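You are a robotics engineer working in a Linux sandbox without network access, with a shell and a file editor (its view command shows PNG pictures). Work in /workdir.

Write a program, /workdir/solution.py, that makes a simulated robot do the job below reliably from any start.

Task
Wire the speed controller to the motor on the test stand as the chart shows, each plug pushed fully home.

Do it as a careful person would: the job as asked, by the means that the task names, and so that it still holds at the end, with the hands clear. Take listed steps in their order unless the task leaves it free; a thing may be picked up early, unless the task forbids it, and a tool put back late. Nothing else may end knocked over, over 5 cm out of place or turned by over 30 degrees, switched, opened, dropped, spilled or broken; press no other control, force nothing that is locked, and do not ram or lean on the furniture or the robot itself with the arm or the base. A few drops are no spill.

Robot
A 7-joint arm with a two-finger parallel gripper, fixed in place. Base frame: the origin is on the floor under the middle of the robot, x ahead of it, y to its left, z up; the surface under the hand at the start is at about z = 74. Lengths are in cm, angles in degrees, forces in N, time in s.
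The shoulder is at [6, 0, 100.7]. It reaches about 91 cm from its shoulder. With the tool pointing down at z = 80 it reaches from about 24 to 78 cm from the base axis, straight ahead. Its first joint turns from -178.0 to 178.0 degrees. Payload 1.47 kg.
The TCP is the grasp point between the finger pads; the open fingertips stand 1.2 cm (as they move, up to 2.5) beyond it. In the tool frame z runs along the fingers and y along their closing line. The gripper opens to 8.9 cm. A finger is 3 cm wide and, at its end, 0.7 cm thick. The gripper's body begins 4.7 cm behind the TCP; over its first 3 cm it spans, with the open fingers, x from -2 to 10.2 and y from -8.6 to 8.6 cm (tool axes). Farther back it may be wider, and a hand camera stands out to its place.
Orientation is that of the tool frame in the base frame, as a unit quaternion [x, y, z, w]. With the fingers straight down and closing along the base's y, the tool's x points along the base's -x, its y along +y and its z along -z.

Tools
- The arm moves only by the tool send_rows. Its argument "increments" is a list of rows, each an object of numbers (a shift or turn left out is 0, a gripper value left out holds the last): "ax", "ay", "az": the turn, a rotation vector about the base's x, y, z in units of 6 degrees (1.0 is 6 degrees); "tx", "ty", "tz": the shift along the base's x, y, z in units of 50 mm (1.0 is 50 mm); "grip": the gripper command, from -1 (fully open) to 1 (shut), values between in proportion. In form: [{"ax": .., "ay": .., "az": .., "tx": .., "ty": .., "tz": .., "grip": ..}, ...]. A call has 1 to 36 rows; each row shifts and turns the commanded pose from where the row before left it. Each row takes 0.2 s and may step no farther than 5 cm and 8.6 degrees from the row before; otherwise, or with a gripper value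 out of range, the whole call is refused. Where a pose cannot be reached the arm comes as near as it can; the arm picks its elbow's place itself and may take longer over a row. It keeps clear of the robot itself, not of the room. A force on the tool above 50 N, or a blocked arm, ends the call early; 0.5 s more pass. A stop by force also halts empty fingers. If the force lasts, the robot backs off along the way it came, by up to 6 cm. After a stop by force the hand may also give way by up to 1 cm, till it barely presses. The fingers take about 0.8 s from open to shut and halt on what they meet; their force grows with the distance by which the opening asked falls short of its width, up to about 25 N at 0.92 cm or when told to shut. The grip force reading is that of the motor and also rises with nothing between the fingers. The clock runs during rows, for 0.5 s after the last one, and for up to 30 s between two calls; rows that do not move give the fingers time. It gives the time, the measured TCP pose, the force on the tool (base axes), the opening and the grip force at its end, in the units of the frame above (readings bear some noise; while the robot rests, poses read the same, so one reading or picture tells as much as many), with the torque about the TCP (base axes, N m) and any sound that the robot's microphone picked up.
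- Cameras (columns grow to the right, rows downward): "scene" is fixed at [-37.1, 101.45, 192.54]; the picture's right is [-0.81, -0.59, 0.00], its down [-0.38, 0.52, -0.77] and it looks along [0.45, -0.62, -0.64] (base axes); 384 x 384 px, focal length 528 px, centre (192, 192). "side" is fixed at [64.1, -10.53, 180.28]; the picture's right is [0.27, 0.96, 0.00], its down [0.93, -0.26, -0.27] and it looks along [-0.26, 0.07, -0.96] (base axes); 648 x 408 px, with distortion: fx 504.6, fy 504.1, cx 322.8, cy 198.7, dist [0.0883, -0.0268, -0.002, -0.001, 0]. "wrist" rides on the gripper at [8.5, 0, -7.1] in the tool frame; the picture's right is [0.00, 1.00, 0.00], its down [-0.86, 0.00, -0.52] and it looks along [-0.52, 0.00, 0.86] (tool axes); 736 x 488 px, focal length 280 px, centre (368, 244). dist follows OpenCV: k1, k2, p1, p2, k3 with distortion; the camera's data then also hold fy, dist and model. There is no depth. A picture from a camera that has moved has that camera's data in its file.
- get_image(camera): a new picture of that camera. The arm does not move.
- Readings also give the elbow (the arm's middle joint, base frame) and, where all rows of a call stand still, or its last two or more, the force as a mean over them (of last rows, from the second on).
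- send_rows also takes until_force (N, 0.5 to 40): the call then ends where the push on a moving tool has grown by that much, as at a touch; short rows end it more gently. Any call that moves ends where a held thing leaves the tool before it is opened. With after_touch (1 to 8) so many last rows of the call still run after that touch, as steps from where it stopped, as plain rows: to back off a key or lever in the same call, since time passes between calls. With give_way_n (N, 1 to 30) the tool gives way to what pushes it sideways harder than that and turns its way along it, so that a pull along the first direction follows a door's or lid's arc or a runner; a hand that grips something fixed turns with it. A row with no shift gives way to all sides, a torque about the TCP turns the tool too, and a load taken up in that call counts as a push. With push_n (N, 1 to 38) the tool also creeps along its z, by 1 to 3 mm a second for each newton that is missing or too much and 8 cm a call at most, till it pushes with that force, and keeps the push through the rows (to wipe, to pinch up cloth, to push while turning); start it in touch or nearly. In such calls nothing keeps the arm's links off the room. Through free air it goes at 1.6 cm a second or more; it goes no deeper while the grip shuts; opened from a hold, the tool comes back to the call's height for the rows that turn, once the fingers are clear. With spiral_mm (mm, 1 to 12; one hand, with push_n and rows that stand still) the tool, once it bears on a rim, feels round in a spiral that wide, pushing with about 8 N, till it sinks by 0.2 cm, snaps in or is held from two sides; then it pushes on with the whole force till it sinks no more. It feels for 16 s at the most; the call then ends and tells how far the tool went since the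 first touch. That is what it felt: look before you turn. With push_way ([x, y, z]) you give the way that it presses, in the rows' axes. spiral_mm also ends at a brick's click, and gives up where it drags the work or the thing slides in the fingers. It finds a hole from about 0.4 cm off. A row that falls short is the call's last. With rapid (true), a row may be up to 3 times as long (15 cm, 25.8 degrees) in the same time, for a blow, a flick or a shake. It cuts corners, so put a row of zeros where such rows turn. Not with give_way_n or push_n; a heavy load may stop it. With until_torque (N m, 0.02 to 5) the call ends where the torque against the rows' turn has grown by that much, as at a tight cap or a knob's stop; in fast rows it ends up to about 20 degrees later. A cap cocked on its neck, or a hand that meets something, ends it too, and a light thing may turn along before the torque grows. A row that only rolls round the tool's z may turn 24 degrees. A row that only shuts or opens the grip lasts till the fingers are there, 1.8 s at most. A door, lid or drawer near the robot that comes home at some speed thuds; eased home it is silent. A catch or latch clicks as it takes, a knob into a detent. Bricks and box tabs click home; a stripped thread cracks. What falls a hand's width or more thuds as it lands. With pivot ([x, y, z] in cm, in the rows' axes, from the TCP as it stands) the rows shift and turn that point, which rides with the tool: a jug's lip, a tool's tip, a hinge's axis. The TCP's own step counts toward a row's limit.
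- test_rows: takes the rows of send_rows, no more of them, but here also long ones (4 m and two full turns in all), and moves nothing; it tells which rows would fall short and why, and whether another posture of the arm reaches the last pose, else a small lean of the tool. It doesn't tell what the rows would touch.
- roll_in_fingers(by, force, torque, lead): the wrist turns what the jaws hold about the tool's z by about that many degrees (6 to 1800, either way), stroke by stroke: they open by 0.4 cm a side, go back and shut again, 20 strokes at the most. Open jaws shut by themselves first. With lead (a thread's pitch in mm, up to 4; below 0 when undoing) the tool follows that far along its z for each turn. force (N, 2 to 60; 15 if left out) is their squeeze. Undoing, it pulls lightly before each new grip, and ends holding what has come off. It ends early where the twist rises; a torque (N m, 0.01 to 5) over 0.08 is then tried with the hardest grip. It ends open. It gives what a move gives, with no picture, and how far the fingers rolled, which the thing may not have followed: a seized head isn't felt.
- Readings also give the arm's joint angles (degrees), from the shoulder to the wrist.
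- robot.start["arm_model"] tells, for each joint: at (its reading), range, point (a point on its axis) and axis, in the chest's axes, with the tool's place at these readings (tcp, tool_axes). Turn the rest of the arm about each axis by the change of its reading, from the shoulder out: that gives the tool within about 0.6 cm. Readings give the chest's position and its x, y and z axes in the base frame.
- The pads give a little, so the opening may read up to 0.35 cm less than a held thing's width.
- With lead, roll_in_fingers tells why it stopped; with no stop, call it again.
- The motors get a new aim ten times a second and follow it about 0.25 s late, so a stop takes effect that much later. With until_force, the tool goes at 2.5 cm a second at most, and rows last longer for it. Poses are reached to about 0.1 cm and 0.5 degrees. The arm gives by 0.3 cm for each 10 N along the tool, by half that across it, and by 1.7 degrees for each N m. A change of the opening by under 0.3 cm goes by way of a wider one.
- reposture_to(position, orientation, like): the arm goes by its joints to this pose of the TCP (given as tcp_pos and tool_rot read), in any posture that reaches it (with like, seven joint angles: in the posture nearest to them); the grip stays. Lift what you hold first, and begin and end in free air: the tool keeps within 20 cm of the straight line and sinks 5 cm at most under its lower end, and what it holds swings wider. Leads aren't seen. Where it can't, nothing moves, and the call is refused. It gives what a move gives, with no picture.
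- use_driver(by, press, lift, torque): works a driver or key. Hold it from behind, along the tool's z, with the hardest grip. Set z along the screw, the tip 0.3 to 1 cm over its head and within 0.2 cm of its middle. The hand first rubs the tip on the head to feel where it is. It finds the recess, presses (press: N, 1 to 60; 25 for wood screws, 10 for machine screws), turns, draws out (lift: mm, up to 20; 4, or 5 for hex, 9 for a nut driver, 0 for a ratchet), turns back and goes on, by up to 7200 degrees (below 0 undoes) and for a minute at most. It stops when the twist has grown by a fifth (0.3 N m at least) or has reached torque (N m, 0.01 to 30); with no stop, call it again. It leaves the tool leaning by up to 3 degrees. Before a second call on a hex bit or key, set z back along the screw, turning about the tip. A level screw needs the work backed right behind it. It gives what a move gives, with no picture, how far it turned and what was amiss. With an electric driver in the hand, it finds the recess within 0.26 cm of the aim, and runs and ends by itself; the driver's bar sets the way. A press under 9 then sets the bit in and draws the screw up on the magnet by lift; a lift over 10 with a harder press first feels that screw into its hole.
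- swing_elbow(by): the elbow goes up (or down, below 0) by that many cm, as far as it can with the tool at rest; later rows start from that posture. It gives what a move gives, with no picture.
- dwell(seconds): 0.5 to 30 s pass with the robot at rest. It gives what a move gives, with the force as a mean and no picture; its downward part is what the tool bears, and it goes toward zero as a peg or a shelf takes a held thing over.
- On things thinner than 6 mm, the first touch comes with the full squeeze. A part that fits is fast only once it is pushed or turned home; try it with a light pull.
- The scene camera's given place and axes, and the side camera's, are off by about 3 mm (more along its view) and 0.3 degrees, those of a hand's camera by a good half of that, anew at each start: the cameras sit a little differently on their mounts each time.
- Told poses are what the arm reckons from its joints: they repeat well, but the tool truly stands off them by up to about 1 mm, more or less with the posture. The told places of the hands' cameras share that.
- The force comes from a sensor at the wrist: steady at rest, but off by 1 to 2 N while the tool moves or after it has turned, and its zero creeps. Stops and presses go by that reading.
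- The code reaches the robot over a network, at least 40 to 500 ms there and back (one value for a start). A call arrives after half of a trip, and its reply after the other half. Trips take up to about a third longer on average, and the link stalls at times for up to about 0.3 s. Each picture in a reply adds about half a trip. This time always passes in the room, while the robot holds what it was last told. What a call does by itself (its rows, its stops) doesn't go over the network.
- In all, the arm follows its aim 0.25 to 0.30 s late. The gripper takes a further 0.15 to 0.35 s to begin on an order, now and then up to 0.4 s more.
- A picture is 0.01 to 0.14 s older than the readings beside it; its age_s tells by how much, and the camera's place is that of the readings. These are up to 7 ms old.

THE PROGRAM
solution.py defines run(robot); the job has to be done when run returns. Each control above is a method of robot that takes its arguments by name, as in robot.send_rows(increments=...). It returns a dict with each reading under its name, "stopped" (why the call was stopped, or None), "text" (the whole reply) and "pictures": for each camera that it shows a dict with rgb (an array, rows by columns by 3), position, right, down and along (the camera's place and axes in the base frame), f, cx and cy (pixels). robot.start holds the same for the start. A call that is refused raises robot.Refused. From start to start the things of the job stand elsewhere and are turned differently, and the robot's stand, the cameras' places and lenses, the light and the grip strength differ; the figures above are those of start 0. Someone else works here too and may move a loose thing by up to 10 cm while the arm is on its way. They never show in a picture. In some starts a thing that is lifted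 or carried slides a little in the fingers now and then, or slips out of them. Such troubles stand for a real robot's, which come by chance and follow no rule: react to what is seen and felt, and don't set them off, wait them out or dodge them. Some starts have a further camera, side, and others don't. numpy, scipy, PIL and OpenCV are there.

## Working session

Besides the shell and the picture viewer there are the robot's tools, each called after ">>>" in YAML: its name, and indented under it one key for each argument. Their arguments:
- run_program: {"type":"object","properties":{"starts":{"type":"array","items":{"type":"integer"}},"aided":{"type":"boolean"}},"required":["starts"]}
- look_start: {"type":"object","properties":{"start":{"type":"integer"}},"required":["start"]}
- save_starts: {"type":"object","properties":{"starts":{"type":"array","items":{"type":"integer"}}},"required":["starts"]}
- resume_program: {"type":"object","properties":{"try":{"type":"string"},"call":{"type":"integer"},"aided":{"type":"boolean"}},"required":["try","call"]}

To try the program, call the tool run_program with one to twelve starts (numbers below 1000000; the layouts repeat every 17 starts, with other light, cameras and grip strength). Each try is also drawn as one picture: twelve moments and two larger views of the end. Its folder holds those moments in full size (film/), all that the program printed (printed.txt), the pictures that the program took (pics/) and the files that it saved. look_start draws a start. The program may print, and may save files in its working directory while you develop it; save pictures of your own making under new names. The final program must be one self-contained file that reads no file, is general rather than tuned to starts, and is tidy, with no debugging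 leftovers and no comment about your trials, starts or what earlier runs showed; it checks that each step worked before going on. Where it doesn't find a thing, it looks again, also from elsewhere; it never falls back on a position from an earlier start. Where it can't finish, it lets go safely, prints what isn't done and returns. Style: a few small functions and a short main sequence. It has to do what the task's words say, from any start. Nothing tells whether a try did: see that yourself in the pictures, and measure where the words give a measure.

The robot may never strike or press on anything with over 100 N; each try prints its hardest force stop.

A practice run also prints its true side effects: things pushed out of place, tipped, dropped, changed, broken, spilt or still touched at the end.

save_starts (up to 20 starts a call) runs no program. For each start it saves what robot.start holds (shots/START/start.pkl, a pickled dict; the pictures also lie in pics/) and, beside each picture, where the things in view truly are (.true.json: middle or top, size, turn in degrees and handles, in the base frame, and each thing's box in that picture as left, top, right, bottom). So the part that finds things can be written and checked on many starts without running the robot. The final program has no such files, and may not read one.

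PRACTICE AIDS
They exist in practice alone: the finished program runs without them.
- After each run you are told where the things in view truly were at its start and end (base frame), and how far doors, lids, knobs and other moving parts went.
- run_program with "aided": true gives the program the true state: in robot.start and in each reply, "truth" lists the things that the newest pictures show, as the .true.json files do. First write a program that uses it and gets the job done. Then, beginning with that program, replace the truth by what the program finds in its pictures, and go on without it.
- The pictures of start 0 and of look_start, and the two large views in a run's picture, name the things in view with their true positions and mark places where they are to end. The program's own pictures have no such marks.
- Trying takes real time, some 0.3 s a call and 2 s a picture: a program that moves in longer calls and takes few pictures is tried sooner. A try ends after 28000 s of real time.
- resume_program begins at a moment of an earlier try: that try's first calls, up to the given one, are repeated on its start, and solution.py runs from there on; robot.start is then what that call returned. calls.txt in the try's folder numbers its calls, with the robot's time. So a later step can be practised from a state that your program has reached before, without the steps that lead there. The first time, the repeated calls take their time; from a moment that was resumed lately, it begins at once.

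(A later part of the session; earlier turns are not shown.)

>>> run_program:
  starts: [0]
  aided: true

```text
start 0: the program ran to its end; ended at 77 s after 72 calls; force stops 0; side effects: none; picture: runs/002_start0/film.png
truly, at the start (base frame, cm): motor lead middle [41.4, -27.1, 74.3]; bullet plug middle [29.6, -24.8, 74.5], turned -91.0 degrees; bullet plug middle [29.5, -29.0, 74.5], turned -91.0 degrees; motor lead middle [43.6, 29.4, 74.3]; bullet plug middle [33.1, 35.5, 74.5], turned -112.0 degrees; bullet plug middle [31.9, 31.4, 74.5], turned -112.0 degrees; motor lead middle [54.1, -36.4, 74.3]; bullet plug middle [43.2, -41.4, 74.5], turned -55.0 degrees; bullet plug middle [45.6, -44.8, 74.5], turned -55.0 degrees; sensor lead middle [44.3, 19.8, 74.3]; sensor plug middle [32.6, 18.6, 74.5], turned -74.0 degrees; sensor plug middle [33.5, 14.5, 74.5], turned -72.0 degrees
truly, at the end (base frame, cm): motor lead middle [41.4, -27.1, 74.3]; bullet plug middle [29.6, -24.8, 74.5], turned -91.0 degrees; bullet plug middle [29.5, -29.0, 74.5], turned -91.0 degrees; motor lead middle [43.6, 29.4, 74.3]; bullet plug middle [33.1, 35.5, 74.5], turned -112.0 degrees; bullet plug middle [31.9, 31.4, 74.5], turned -112.0 degrees; motor lead middle [54.1, -36.4, 74.3]; bullet plug middle [43.2, -41.4, 74.5], turned -55.0 degrees; bullet plug middle [45.6, -44.8, 74.5], turned -55.0 degrees; sensor lead middle [44.3, 19.8, 74.3]; sensor plug middle [32.6, 18.6, 74.5], turned -74.0 degrees; sensor plug middle [33.5, 14.5, 74.5], turned -72.0 degrees
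.01, 100.71]
chest axes: [[1.0, 0.0, 0.0], [0.0, 1.0, 0.0], [0.0, 0.0, 1.0]]
stopped in row 10: the force on the tool changed by as much as was asked; the commanded pose now lies on the row's line, as far along as the tool got
STOP stopped in row 9: the force on the tool changed by as much as was asked; the commanded pose now lies on the row's line, as far along as the tool got
time: 54.7
tcp_pos: [32.05, -0.01, 76.54]
tool_rot: [-0.002, 1.0, -0.002, 0.001]
ft_force: [0.0, -0.3, 0.4]
wrist_torque: [0.04, -0.02, 0.0]
width: 2.18
gripper_force: 0.0
joint angles: [69.9, -70.5, -87.2, 163.9, -81.9, 72.2, -127.2]
elbow: [1.5, -27.7, 110.7]
joints allow a turn about the tool's z of: [340.0, -40.0]
chest position: [-0.01, -0.01, 100.71]
chest axes: [[1.0, 0.0, 0.0], [0.0, 1.0, 0.0], [0.0, 0.0, 1.0]]
stopped in row 9: the force on the tool changed by as much as was asked; the commanded pose now lies on the row's line, as far along as the tool got
STOP stopped in row 10: the force on the tool changed by as much as was asked; the commanded pose now lies on the row's line, as far along as the tool got
time: 60.8
tcp_pos: [31.98, -0.01, 76.38]
tool_rot: [-0.002, 1.0, 0.002, 0.0]
ft_force: [0.0, 0.1, 0.3]
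wrist_torque: [0.0, 0.02, 0.0]
width: 4.48
gripper_force: 0.2
joint angles: [69.7, -69.9, -87.7, 163.9, -82.0, 71.2, -127.5]
elbow: [1.39, -27.59, 110.89]
joints allow a turn about the tool's z of: [340.0, -40.0]
chest position: [-0.01, -0.01, 100.71]
chest axes: [[1.0, 0.0, 0.0], [0.0, 1.0, 0.0], [0.0, 0.0, 1.0]]
stopped in row 10: the force on the tool changed by as much as was asked; the commanded pose now lies on the row's line, as far along as the tool got
30 every row is in reach
45 every row is in reach
60 every row is in reach
75 would fall short: row 9, 10 (row 9: joint 5 at its end (1 is at the shoulder); short by 1.2 cm and 7.0 degrees; another posture of the arm reaches the last pose)
90 would fall short: row 8, 9, 10, 11, 12 (row 8: joint 5 at its end (1 is at the shoulder); short by 0.3 cm and 3.0 degrees; another posture of the arm reaches the last pose)
 t 70.6 [58.01, -8.02, 150.05] [0.5, 0.499, 0.5, 0.501] F [-0.2, 1.1, 1.2] w 1.07 0.1 [64.1, -37.1, -48.1, 95.7, -63.4, 22.6, -57.1]
 t 72.1 [61.99, -8.06, 160.04] [0.502, 0.502, 0.501, 0.496] F [-0.1, 0.4, 1.1] w 1.07 0.1 [99.2, -26.4, -71.5, 59.5, -48.5, 36.9, -75.5]
 t 75.2 [61.97, -7.82, 149.95] [-0.002, 0.706, 0.0, 0.708] F [0.4, 0.9, 0.6] w 1.07 0.1 [81.3, -39.4, -56.8, 88.3, -74.8, 27.2, -143.6]
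```

```bash
cd /workdir; ls; ls -R tries 2>/dev/null | head -120
```

```text
dev
pics
runs
shots
solution.py
start0
v
```

```bash
cd /workdir; ls runs/002_start0 runs/002_start0/pics; cat runs/002_start0/printed.txt | grep -v chest | cut -c1-400; head -20 runs/002_start0/calls.txt | cut -c1-200
cat > dev/mont.py <<'E'
import sys,glob,pickle,cv2,numpy as np,os
def mont(ims,cols,out,labels=None):
    h=max(i.shape[0] for i in ims);w=max(i.shape[1] for i in ims)
    rows=(len(ims)+cols-1)//cols; M=np.zeros((rows*h,cols*w,3),np.uint8)
    for k,i in enumerate(ims):
        if i.ndim==2: i=np.dstack([i]*3)
        i=np.ascontiguousarray(i)
        if labels: i=i.copy(); cv2.putText(i,str(labels[k]),(4,16),0,.5,(255,0,255),1)
        M[k//cols*h:k//cols*h+i.shape[0],k%cols*w:k%cols*w+i.shape[1]]=i
    cv2.imwrite(out,M[:,:,::-1])
if __name__=='__main__':
    cols=int(sys.argv[1]); sc=float(sys.argv[2]); fs=sys.argv[3:]
    ims=[pickle.load(open(f,'rb'))['rgb'] if f.endswith('pkl') else cv2.imread(f)[:,:,::-1] for f in fs]
    if os.environ.get('CROP'):
        a,b,c,d=map(int,os.environ['CROP'].split(',')); ims=[i[b:d,a:c] for i in ims]
    if os.environ.get('GAM'): ims=[(255*(i/255)**float(os.environ['GAM'])).astype(np.uint8) for i in ims]
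    ims=[cv2.resize(i,None,fx=sc,fy=sc,interpolation=cv2.INTER_CUBIC if sc>1 else cv2.INTER_AREA) for i in ims]
    mont(ims,cols,'/workdir/v/m.png',[os.path.basename(f) for f in fs])
E
python3 dev/mont.py 2 1 runs/002_start0/p00{1,2,3,5,6,8}*.pkl; cp v/m.png v/m1.png; GAM=0.6 python3 dev/mont.py 2 1.2 runs/002_start0/p0*side.pkl runs/002_start0/p01{3,7}*.pkl
```

```text
runs/002_start0:
calls.txt
film
film.png
p000_wrist.pkl
p001_wrist.pkl
p002_wrist.pkl
p003_wrist.pkl
p004_scene.pkl
p005_wrist.pkl
p006_wrist.pkl
p007_wrist.pkl
p008_wrist.pkl
p009_scene.pkl
p010_wrist.pkl
p011_wrist.pkl
p012_wrist.pkl
p013_wrist.pkl
p014_wrist.pkl
p015_wrist.pkl
p016_wrist.pkl
p017_wrist.pkl
p018_wrist.pkl
p019_side.pkl
p020_scene.pkl
p021_side.pkl
p022_side.pkl
p023_side.pkl
pics
printed.txt
solution.py

runs/002_start0/pics:
000_scene.json
000_scene.png
000_side.json
000_side.png
000_wrist.json
000_wrist.png
002_wrist.json
002_wrist.png
003_wrist.json
003_wrist.png
005_wrist.json
005_wrist.png
007_wrist.json
007_wrist.png
010_wrist.json
010_wrist.png
011_scene.json
011_scene.png
013_wrist.json
013_wrist.png
017_wrist.json
017_wrist.png
019_wrist.json
019_wrist.png
021_wrist.json
021_wrist.png
022_scene.json
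022_scene.png
024_wrist.json
024_wrist.png
029_wrist.json
029_wrist.png
031_wrist.json
031_wrist.png
034_wrist.json
034_wrist.png
036_wrist.json
036_wrist.png
038_wrist.json
038_wrist.png
041_wrist.json
041_wrist.png
043_wrist.json
043_wrist.png
045_wrist.json
045_wrist.png
076_side.json
076_side.png
077_scene.json
077_scene.png
079_side.json
079_side.png
081_side.json
081_side.png
084_side.json
084_side.png
[{'name': 'motor lead', 'centre': [41.4, -27.1, 74.3], 'corners': [[49.3, -25.3, 74.2], [32.0, -24.9, 74.5], [31.9, -29.1, 74.5], [49.3, -28.5, 74.2]], 'top_z': 74.6}, {'name': 'bullet plug', 'centre': [29.6, -24.8, 74.5], 'size': [1.1, 1.1, 3.4], 'yaw': -91.0, 'tilt': 90, 'foot_top_z': [74.0, 75.1]}, {'name': 'bullet plug', 'centre': [29.5, -29.0, 74.5], 'size': [1.1, 1.1, 3.4], 'yaw': -91.0, 'ti
time: 1.6
tcp_pos: [41.94, -5.95, 99.95]
tool_rot: [-0.001, 1.0, 0.001, -0.001]
ft_force: [-0.4, -0.2, 0.6]
wrist_torque: [0.04, -0.05, 0.0]
width: 8.88
gripper_force: 0.0
joint angles: [73.5, -57.6, -57.9, 128.8, -45.5, 90.8, -147.9]
elbow: [3.59, -23.49, 118.79]
joints allow a turn about the tool's z of: [360.0, -50.0]
taken ['stopped', 'text', 'taken', 'truth', 'pictures']
 t 3.4 [46.03, -12.02, 86.01] [0.0, 1.0, 0.0, -0.002] F [-0.2, 0.1, -0.1] w 8.88 0.0 [78.7, -60.8, -82.9, 131.2, -63.1, 76.2, -151.6]
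 t 4.9 [46.0, -12.04, 86.08] [0.0, 0.978, -0.002, -0.21] F [-0.1, -0.4, -0.3] w 8.88 0.0 [101.5, -56.4, -95.8, 108.9, -49.3, 97.3, -156.0]
 t 7.1 [44.0, -11.97, 86.01] [-0.001, 0.967, 0.0, 0.256] F [-0.1, -0.1, 0.2] w 8.88 0.1 [51.2, -71.0, -82.5, 156.0, -92.3, 49.9, -145.4]
 t 9.8 [45.9, -11.95, 87.99] [0.502, 0.865, 0.001, -0.002] F [-0.4, -0.3, -0.2] w 8.88 0.0 [76.1, -53.3, -81.2, 131.1, -56.0, 72.5, -94.9]
 t 13.8 [45.94, 6.01, 85.91] [0.003, 1.0, -0.003, -0.002] F [-0.1, -0.2, 0.0] w 8.88 0.0 [101.0, -58.3, -82.0, 134.2, -61.4, 74.0, -126.3]
 t 15.4 [46.08, 6.08, 86.11] [0.001, 0.977, 0.004, -0.214] F [-0.3, -0.2, 0.0] w 8.88 0.0 [119.4, -59.1, -93.7, 111.6, -43.9, 93.1, -135.2]
 t 17.6 [43.96, 5.94, 85.92] [0.0, 0.966, -0.003, 0.259] F [-0.1, 0.4, 0.1] w 8.88 0.1 [78.8, -59.4, -74.5, 159.7, -96.3, 54.0, -106.6]
 t 20.3 [46.13, 6.01, 87.99] [0.502, 0.865, 0.001, 0.0] F [-0.3, 0.2, -0.4] w 8.88 0.0 [98.2, -50.8, -79.8, 133.7, -54.2, 70.2, -70.6]
-0.5 t 25.8 [32.02, 0.02, 84.95] [0.001, 1.0, 0.0, -0.002] F [-0.2, 0.1, 0.1] w 6.7 0.2 [67.1, -75.5, -66.6, 161.1, -63.3, 83.7, -130.3]
0 t 27.6 [32.02, 0.02, 84.95] [0.001, 1.0, 0.0, -0.002] F [-0.1, -0.1, 0.0] w 4.48 0.0 [67.1, -75.5, -66.6, 161.1, -63.3, 83.7, -130.3]
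0.25 t 29.3 [32.02, 0.02, 84.95] [0.001, 1.0, 0.0, -0.002] F [-0.2, 0.0, 0.0] w 3.29 0.0 [67.1, -75.5, -66.6, 161.1, -63.3, 83.7, -130.3]
0.5 t 31.1 [32.02, 0.02, 84.95] [0.001, 1.0, 0.0, -0.002] F [-0.1, 0.0, 0.0] w 2.18 0.0 [67.1, -75.5, -66.6, 161.1, -63.3, 83.7, -130.3]
0.6 t 32.9 [32.02, 0.02, 84.95] [0.001, 1.0, 0.0, -0.002] F [-0.1, -0.1, 0.2] w 1.81 0.2 [67.1, -75.5, -66.6, 161.1, -63.3, 83.7, -130.3]
0.7 t 34.7 [32.02, 0.02, 84.95] [0.001, 1.0, 0.0, -0.002] F [0.0, 0.0, 0.0] w 1.29 0.0 [67.1, -75.5, -66.6, 161.1, -63.3, 83.7, -130.3]
0.8 t 36.2 [32.02, 0.02, 84.95] [0.001, 1.0, 0.0, -0.002] F [-0.1, -0.3, 0.0] w 0.96 0.0 [67.1, -75.5, -66.6, 161.1, -63.3, 83.7, -130.3]
1 t 38.0 [32.02, 0.02, 84.95] [0.001, 1.0, 0.0, -0.002] F [0.1, 0.0, -0.2] w 0.0 20.3 [67.1, -75.5, -66.6, 161.1, -63.3, 83.7, -130.3]
STOP stopped in row 10: the force on the tool changed by as much as was asked; the commanded pose now lies on the row's line, as far along as the tool got
time: 43.1
tcp_pos: [31.98, -0.03, 76.44]
tool_rot: [0.001, 1.0, 0.0, -0.002]
ft_force: [-0.1, 0.1, 0.3]
wrist_torque: [0.0, 0.01, 0.0]
width: 0.0
gripper_force: 20.8
joint angles: [70.0, -71.7, -87.6, 163.7, -82.3, 73.2, -127.0]
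elbow: [1.41, -27.9, 110.09]
joints allow a turn about the tool's z of: [340.0, -40.0]
stopped in row 10: the force on the tool changed by as much as was asked; the commanded pose now lies on the row's line, as far along as the tool got
STOP stopped in row 10: the force on the tool changed by as much as was asked; the commanded pose now lies on the row's line, as far along as the tool got
time: 48.9
tcp_pos: [31.98, 0.02, 76.51]
tool_rot: [-0.002, 1.0, -0.002, 0.0]
ft_force: [-0.2, -0.2, 0.5]
wrist_torque: [0.01, -0.01, 0.0]
width: 1.07
gripper_force: 0.0
joint angles: [70.0, -71.0, -87.3, 163.9, -82.1, 72.7, -127.1]
elbow: [1.5, -27.7, 110.53]
joints allow a turn about the tool's z of: [340.0, -50.0]
stopped in row 10: the force on the tool changed by as much as was asked; the commanded pose now lies on the row's line, as far along as the tool got
STOP stopped in row 9: the force on the tool changed by as much as was asked; the commanded pose now lies on the row's line, as far along as the tool got
time: 54.7
tcp_pos: [32.05, -0.01, 76.54]
tool_rot: [-0.002, 1.0, -0.002, 0.001]
ft_force: [0.0, -0.3, 0.4]
wrist_torque: [0.04, -0.02, 0.0]
width: 2.18
gripper_force: 0.0
joint angles: [69.9, -70.5, -87.2, 163.9, -81.9, 72.2, -127.2]
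elbow: [1.5, -27.7, 110.7]
joints allow a turn about the tool's z of: [340.0, -40.0]
stopped in row 9: the force on the tool changed by as much as was asked; the commanded pose now lies on the row's line, as far along as the tool got
STOP stopped in row 10: the force on the tool changed by as much as was asked; the commanded pose now lies on the row's line, as far along as the tool got
time: 60.8
tcp_pos: [31.98, -0.01, 76.38]
tool_rot: [-0.002, 1.0, 0.002, 0.0]
ft_force: [0.0, 0.1, 0.3]
wrist_torque: [0.0, 0.02, 0.0]
width: 4.48
gripper_force: 0.2
joint angles: [69.7, -69.9, -87.7, 163.9, -82.0, 71.2, -127.5]
elbow: [1.39, -27.59, 110.89]
joints allow a turn about the tool's z of: [340.0, -40.0]
stopped in row 10: the force on the tool changed by as much as was asked; the commanded pose now lies on the row's line, as far along as the tool got
30 every row is in reach
45 every row is in reach
60 every row is in reach
75 would fall short: row 9, 10 (row 9: joint 5 at its end (1 is at the shoulder); short by 1.2 cm and 7.0 degrees; another posture of the arm reaches the last pose)
90 would fall short: row 8, 9, 10, 11, 12 (row 8: joint 5 at its end (1 is at the shoulder); short by 0.3 cm and 3.0 degrees; another posture of the arm reaches the last pose)
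 t 70.6 [58.01, -8.02, 150.05] [0.5, 0.499, 0.5, 0.501] F [-0.2, 1.1, 1.2] w 1.07 0.1 [64.1, -37.1, -48.1, 95.7, -63.4, 22.6, -57.1]
 t 72.1 [61.99, -8.06, 160.04] [0.502, 0.502, 0.501, 0.496] F [-0.1, 0.4, 1.1] w 1.07 0.1 [99.2, -26.4, -71.5, 59.5, -48.5, 36.9, -75.5]
 t 75.2 [61.97, -7.82, 149.95] [-0.002, 0.706, 0.0, 0.708] F [0.4, 0.9, 0.6] w 1.07 0.1 [81.3, -39.4, -56.8, 88.3, -74.8, 27.2, -143.6]
1 1.6 s send_rows
2 1.7 s get_image
3 1.9 s get_image
4 3.4 s send_rows
5 3.4 s get_image
6 4.9 s send_rows
7 5.0 s get_image
8 7.1 s send_rows
9 7.2 s get_image
10 7.3 s get_image
11 9.8 s send_rows
12 9.9 s get_image
13 12.2 s send_rows
14 13.8 s send_rows
15 13.9 s get_image
16 15.4 s send_rows
17 15.5 s get_image
18 17.6 s send_rows
19 17.7 s get_image
20 17.8 s get_image
```

View /workdir/v/m1.png

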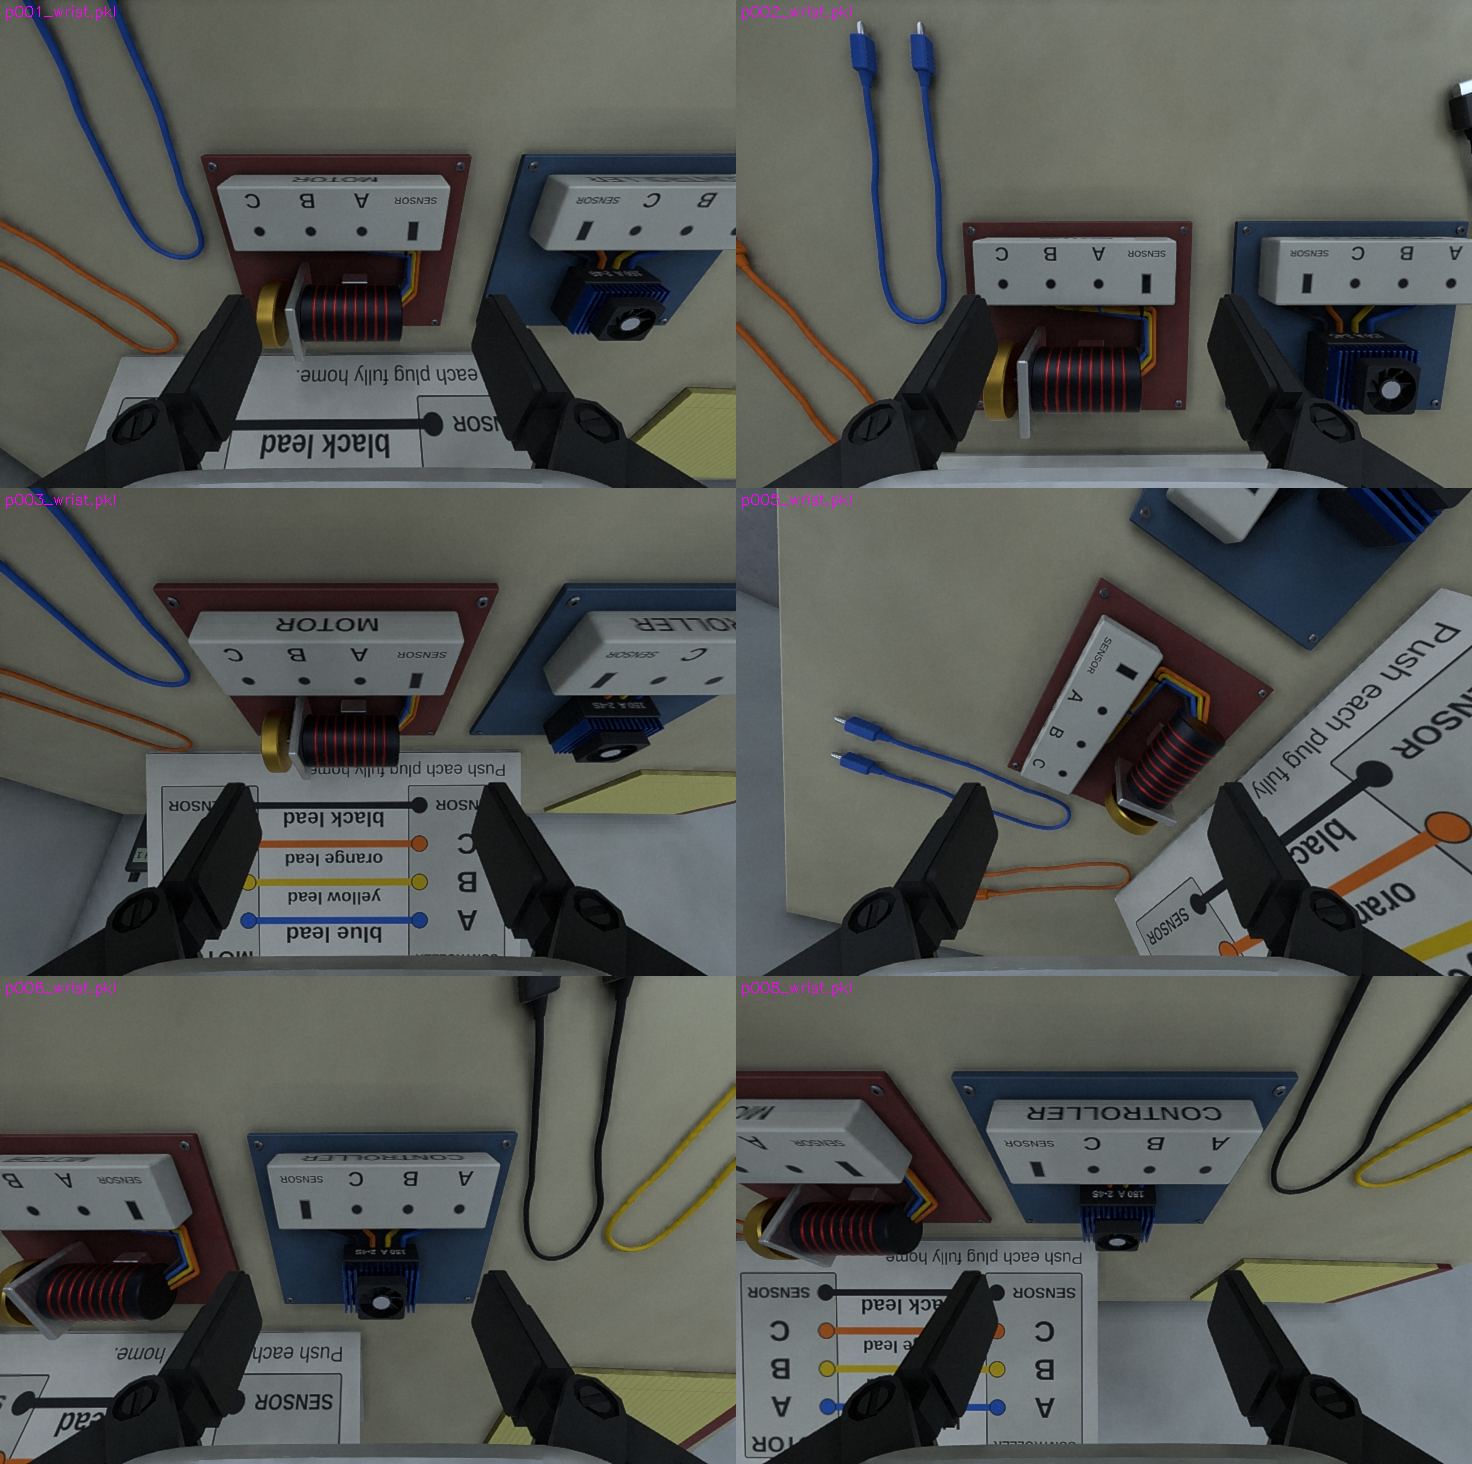

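View /workdir/v/m.png

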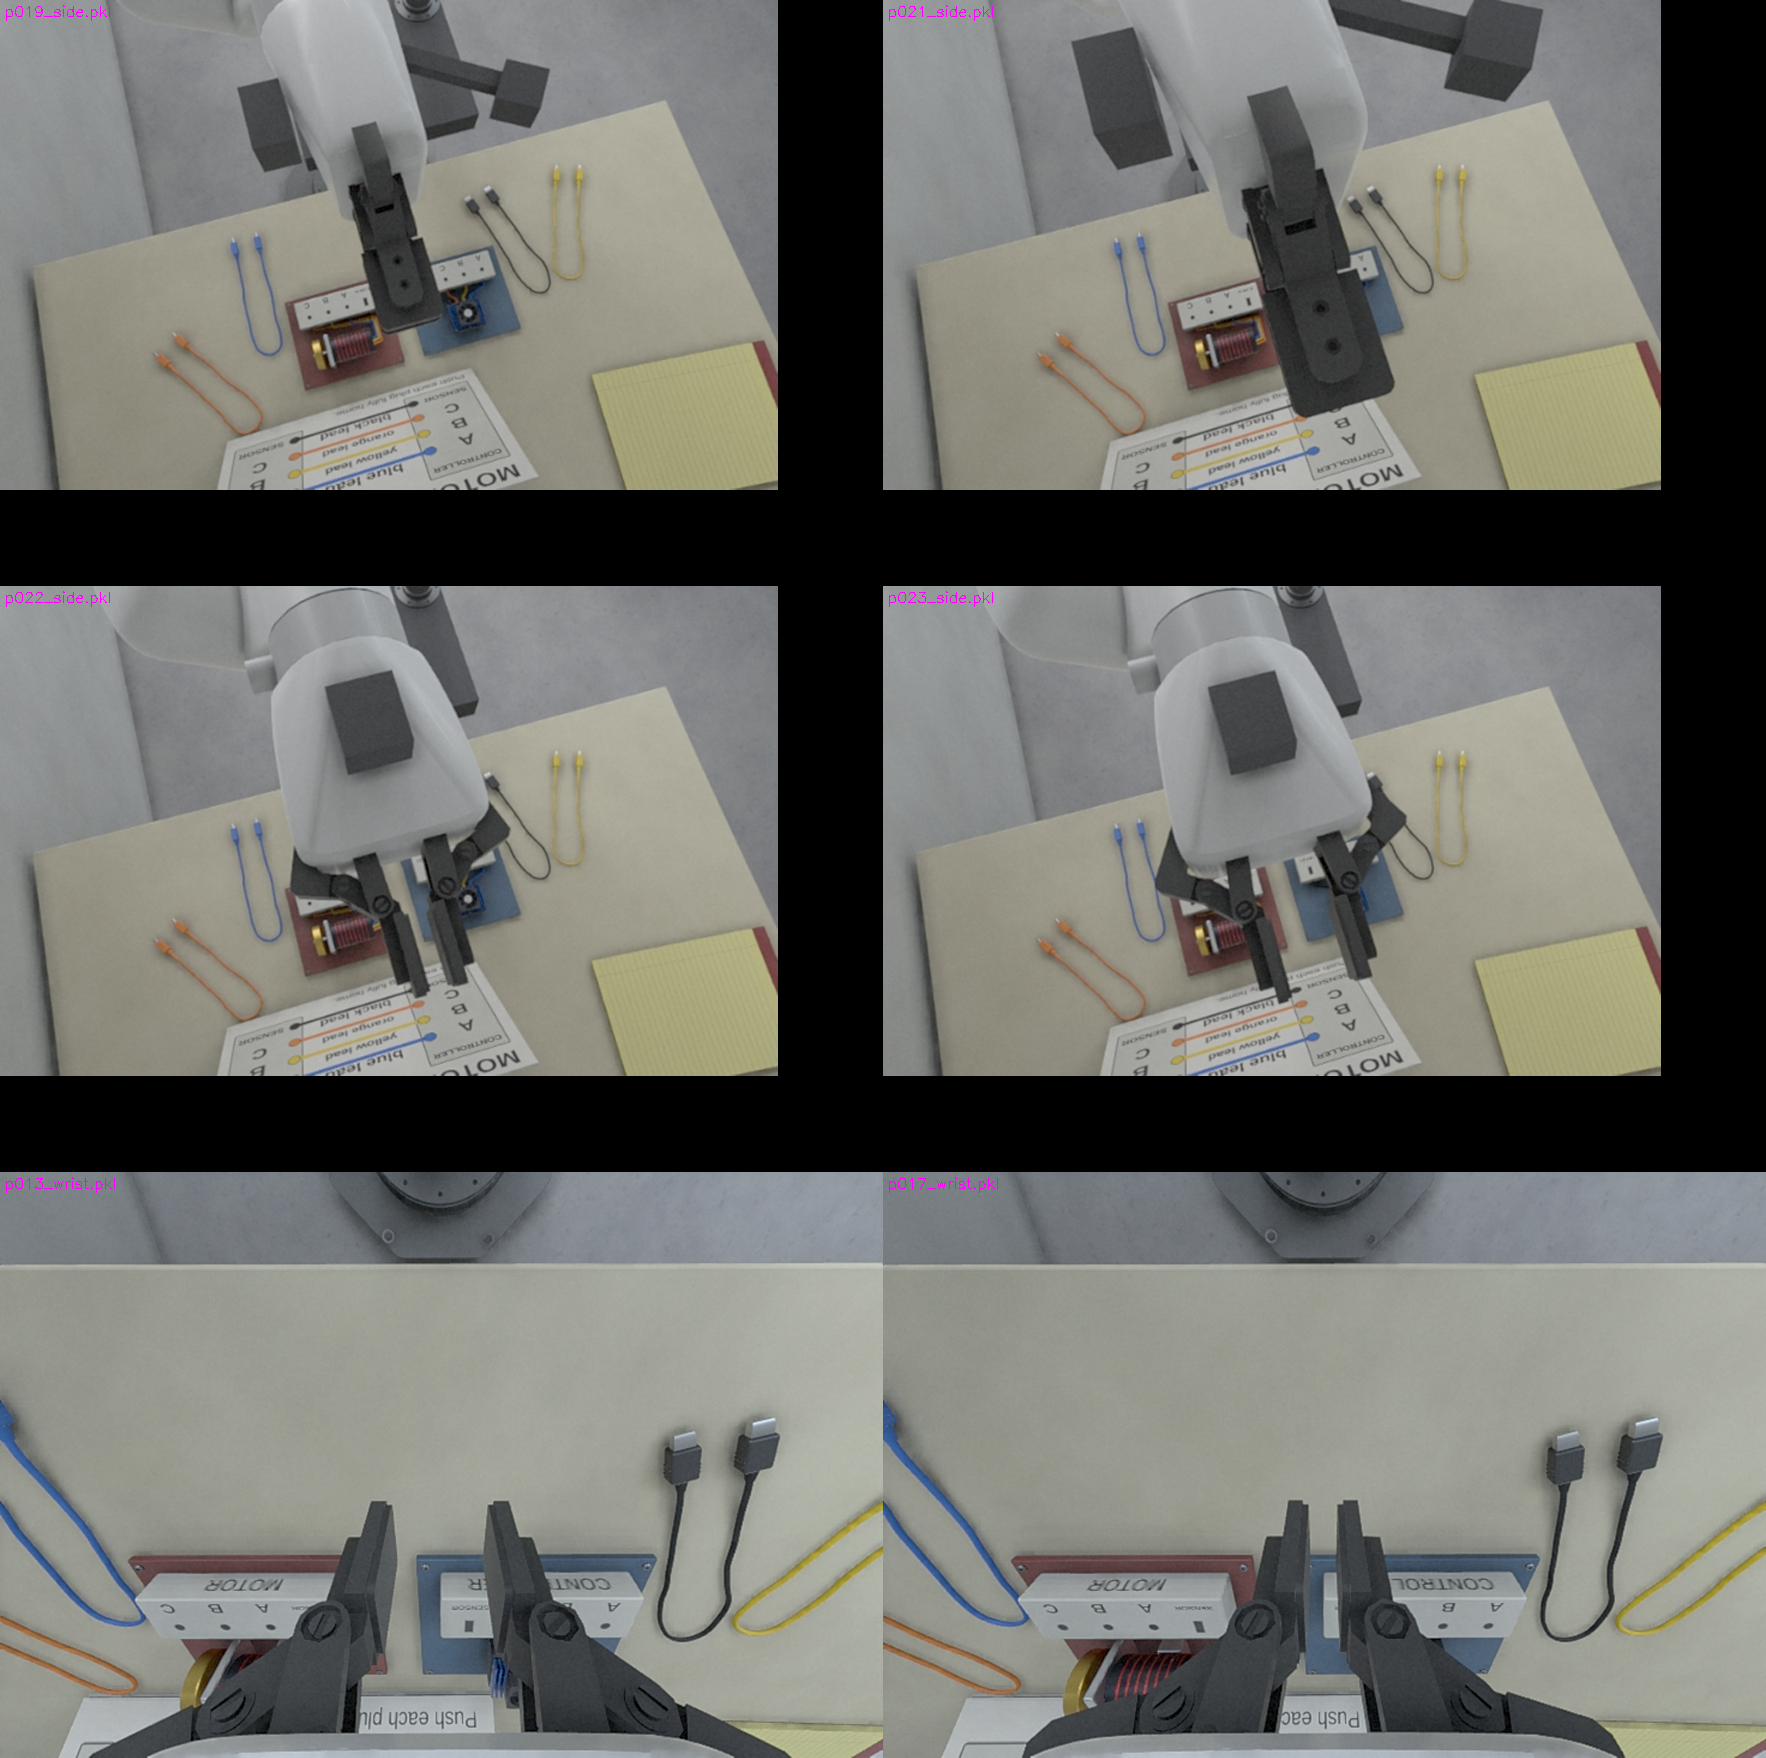

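```bash
cd /workdir; cat > dev/geo.py <<'E'
import numpy as np,pickle,cv2,glob
def L(f): return pickle.load(open(glob.glob(f)[0],'rb'))
def ray(P,uv):
    d=P['along']+P['right']*(uv[0]-P['cx'])/P['f']+P['down']*(uv[1]-P['cy'])/P['f']; return d/np.linalg.norm(d)
def proj(P,X):
    d=np.asarray(X,float)-P['position']; z=d@P['along']; x=d@P['right']/z;y=d@P['down']/z
    if 'dist' in P:
        k1,k2,p1,p2,k3=P['dist']; r=x*x+y*y; s=1+k1*r+k2*r*r+k3*r**3
        x,y=x*s+2*p1*x*y+p2*(r+2*x*x),y*s+p1*(r+2*y*y)+2*p2*x*y
    return np.stack([P['cx']+P['f']*x,P['cy']+P.get('fy',P['f'])*y],-1)
def tri(obs):
    A=0;b=0
    for P,uv in obs:
        d=ray(P,uv);M=np.eye(3)-np.outer(d,d);A=A+M;b=b+M@P['position']
    X=np.linalg.solve(A,b); return X,[np.round(proj(P,X)-uv,2) for P,uv in obs]
def onz(P,uv,z):
    d=ray(P,uv); return P['position']+d*(z-P['position'][2])/d[2]
def ortho(P,o,a,b,ra,rb,res,grid=1):
    s,t=np.meshgrid(np.arange(*ra,res),np.arange(*rb,res))
    uv=proj(P,np.asarray(o,float)+s[...,None]*np.asarray(a)+t[...,None]*np.asarray(b)).astype(np.float32)-.5
    im=cv2.remap(P['rgb'],uv[...,0],uv[...,1],cv2.INTER_CUBIC)
    im=(255*(im/255)**.6).astype(np.uint8)
    if grid:
        for x in np.arange(np.ceil(ra[0]),ra[1],grid):
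            for y in np.arange(np.ceil(rb[0]),rb[1],grid):
                cv2.circle(im,(int(round((x-ra[0])/res)),int(round((y-rb[0])/res))),2 if x%5==0 and y%5==0 else 1,(255,0,0) if x==0 or y==0 else (0,255,0),-1)
    return im
E
cat > /tmp/a.py <<'E'
import sys; sys.path.insert(0,'dev')
from geo import *; from mont import mont
d='runs/002_start0/'
P={i:L(d+f'p{i:03d}*') for i in range(24)}
def cen(P,uv):
    u,v=np.round(uv).astype(int); g=P['rgb'][v-13:v+14,u-13:u+14].mean(2); bg=np.percentile(g,70)
    m=(g<(bg+g[10:17,10:17].min())/2).astype(np.uint8); n,l=cv2.connectedComponents(m); m=l==l[13,13]
    yy,xx=np.nonzero(m); return np.array([u-13+xx.mean()+.5,v-13+yy.mean()+.5])
for uv in [(259,231),(310,231),(361,231),(413,231),(585,231),(636,231),(686,231),(735,231)]:
    X0=onz(P[1],uv,78)
    ids=[1,2,3,5] if uv[0]<500 else [6,7,8,10]
    print(*tri([(P[i],cen(P[i],proj(P[i],X0))) for i in ids]))
print(tri([(P[1],(202,157)),(P[2],(963-736,222)),(P[3],(155,584-488)),(P[5],(1008-736,767-488))]))
print('bracket',tri([(P[1],(289,308)),(P[2],(1022-736,358)),(P[3],(295,727-488))]))
print('fan',tri([(P[1],(630,324)),(P[2],(1392-736,388)),(P[3],(611,750-488))]))
a=ortho(P[2],[46,-12,78],[0,1,0],[1,0,0],(-11,11),(-8,12),.03)
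b=ortho(P[2],[46,-12,74.6],[0,1,0],[1,0,0],(-11,11),(-8,12),.03)
c=ortho(P[2],[29.6,-24.8,75.1],[0,1,0],[1,0,0],(-3,3),(-3,3),.01)
e=ortho(P[7],[33.5,14.5,75],[0,1,0],[1,0,0],(-3,3),(-3,3),.01)
mont([a,b,c,e],2,'v/m1.png')
Q=P[21]; a=ortho(Q,Q['tcp']+[0,0,1.2],Q['R'][:,2],Q['R'][:,0],(-12,4),(-6,11),.025)
Q=P[19]; b=ortho(Q,Q['tcp'],Q['R'][:,2],Q['R'][:,0],(-24,4),(-8,12),.03)
Q=P[22]; c=ortho(Q,Q['tcp']+[0,0,1],Q['R'][:,2],Q['R'][:,1],(-24,4),(-9,9),.03)
Q=P[23]; e=ortho(Q,Q['tcp']+[0,0,1],Q['R'][:,2],Q['R'][:,1],(-24,4),(-9,9),.03)
mont([a,b,c,e],2,'v/m.png')
E
python3 /tmp/a.py
```

```text
[ 45.90209405 -18.86232434  77.74938788] [array([-0.49,  0.67]), array([-1.18, -2.35]), array([0.19, 1.07]), array([ 1.62, -0.93])]
[ 45.76859823 -15.52208081  78.17946615] [array([0.4 , 2.22]), array([-0.23, -2.49]), array([-0.35, -0.66]), array([0.84, 0.23])]
[ 45.84110136 -12.48594465  77.78591047] [array([-0.49,  0.24]), array([-1.11, -2.82]), array([-0.57,  1.75]), array([ 2.33, -1.14])]
[45.75778195 -9.32600565 77.92365637] [array([-0.33,  0.57]), array([-1.01, -2.99]), array([-0.7 ,  1.32]), array([ 2.36, -0.84])]
[45.75581233  1.21006459 77.76514865] [array([-0.66, -2.01]), array([ 0.1 , -0.28]), array([1.03, 0.72]), array([0.96, 0.99])]
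[45.70964692  4.2642657  77.94245912] [array([ 0.2 , -0.76]), array([-0.63, -1.02]), array([-1.43,  1.81]), array([ 1.41, -1.2 ])]
[45.77684802  7.34989632 77.75471214] [array([-1.02,  0.06]), array([0.28, 0.3 ]), array([-0.4 ,  0.74]), array([-0.17, -1.38])]
[45.64576617 10.47599489 78.09808769] [array([-0.29,  0.51]), array([-1.  ,  0.29]), array([ 2.01, -0.44]), array([-0.39,  0.27])]
(array([ 42.04109315, -23.03071551,  74.28259017]), [array([-0.41, -1.56]), array([-0.58, -0.31]), array([-0.99,  2.45]), array([ 1.2 , -1.19])])
bracket (array([ 51.90996144, -17.82116566,  77.30259474]), [array([ 2.22, -8.15]), array([0.64, 4.88]), array([-2.69,  4.1 ])])
fan (array([53.13723213,  7.30588154, 78.36059935]), [array([ 0.61, -1.69]), array([-0.81,  1.29]), array([0.23, 0.72])])
```

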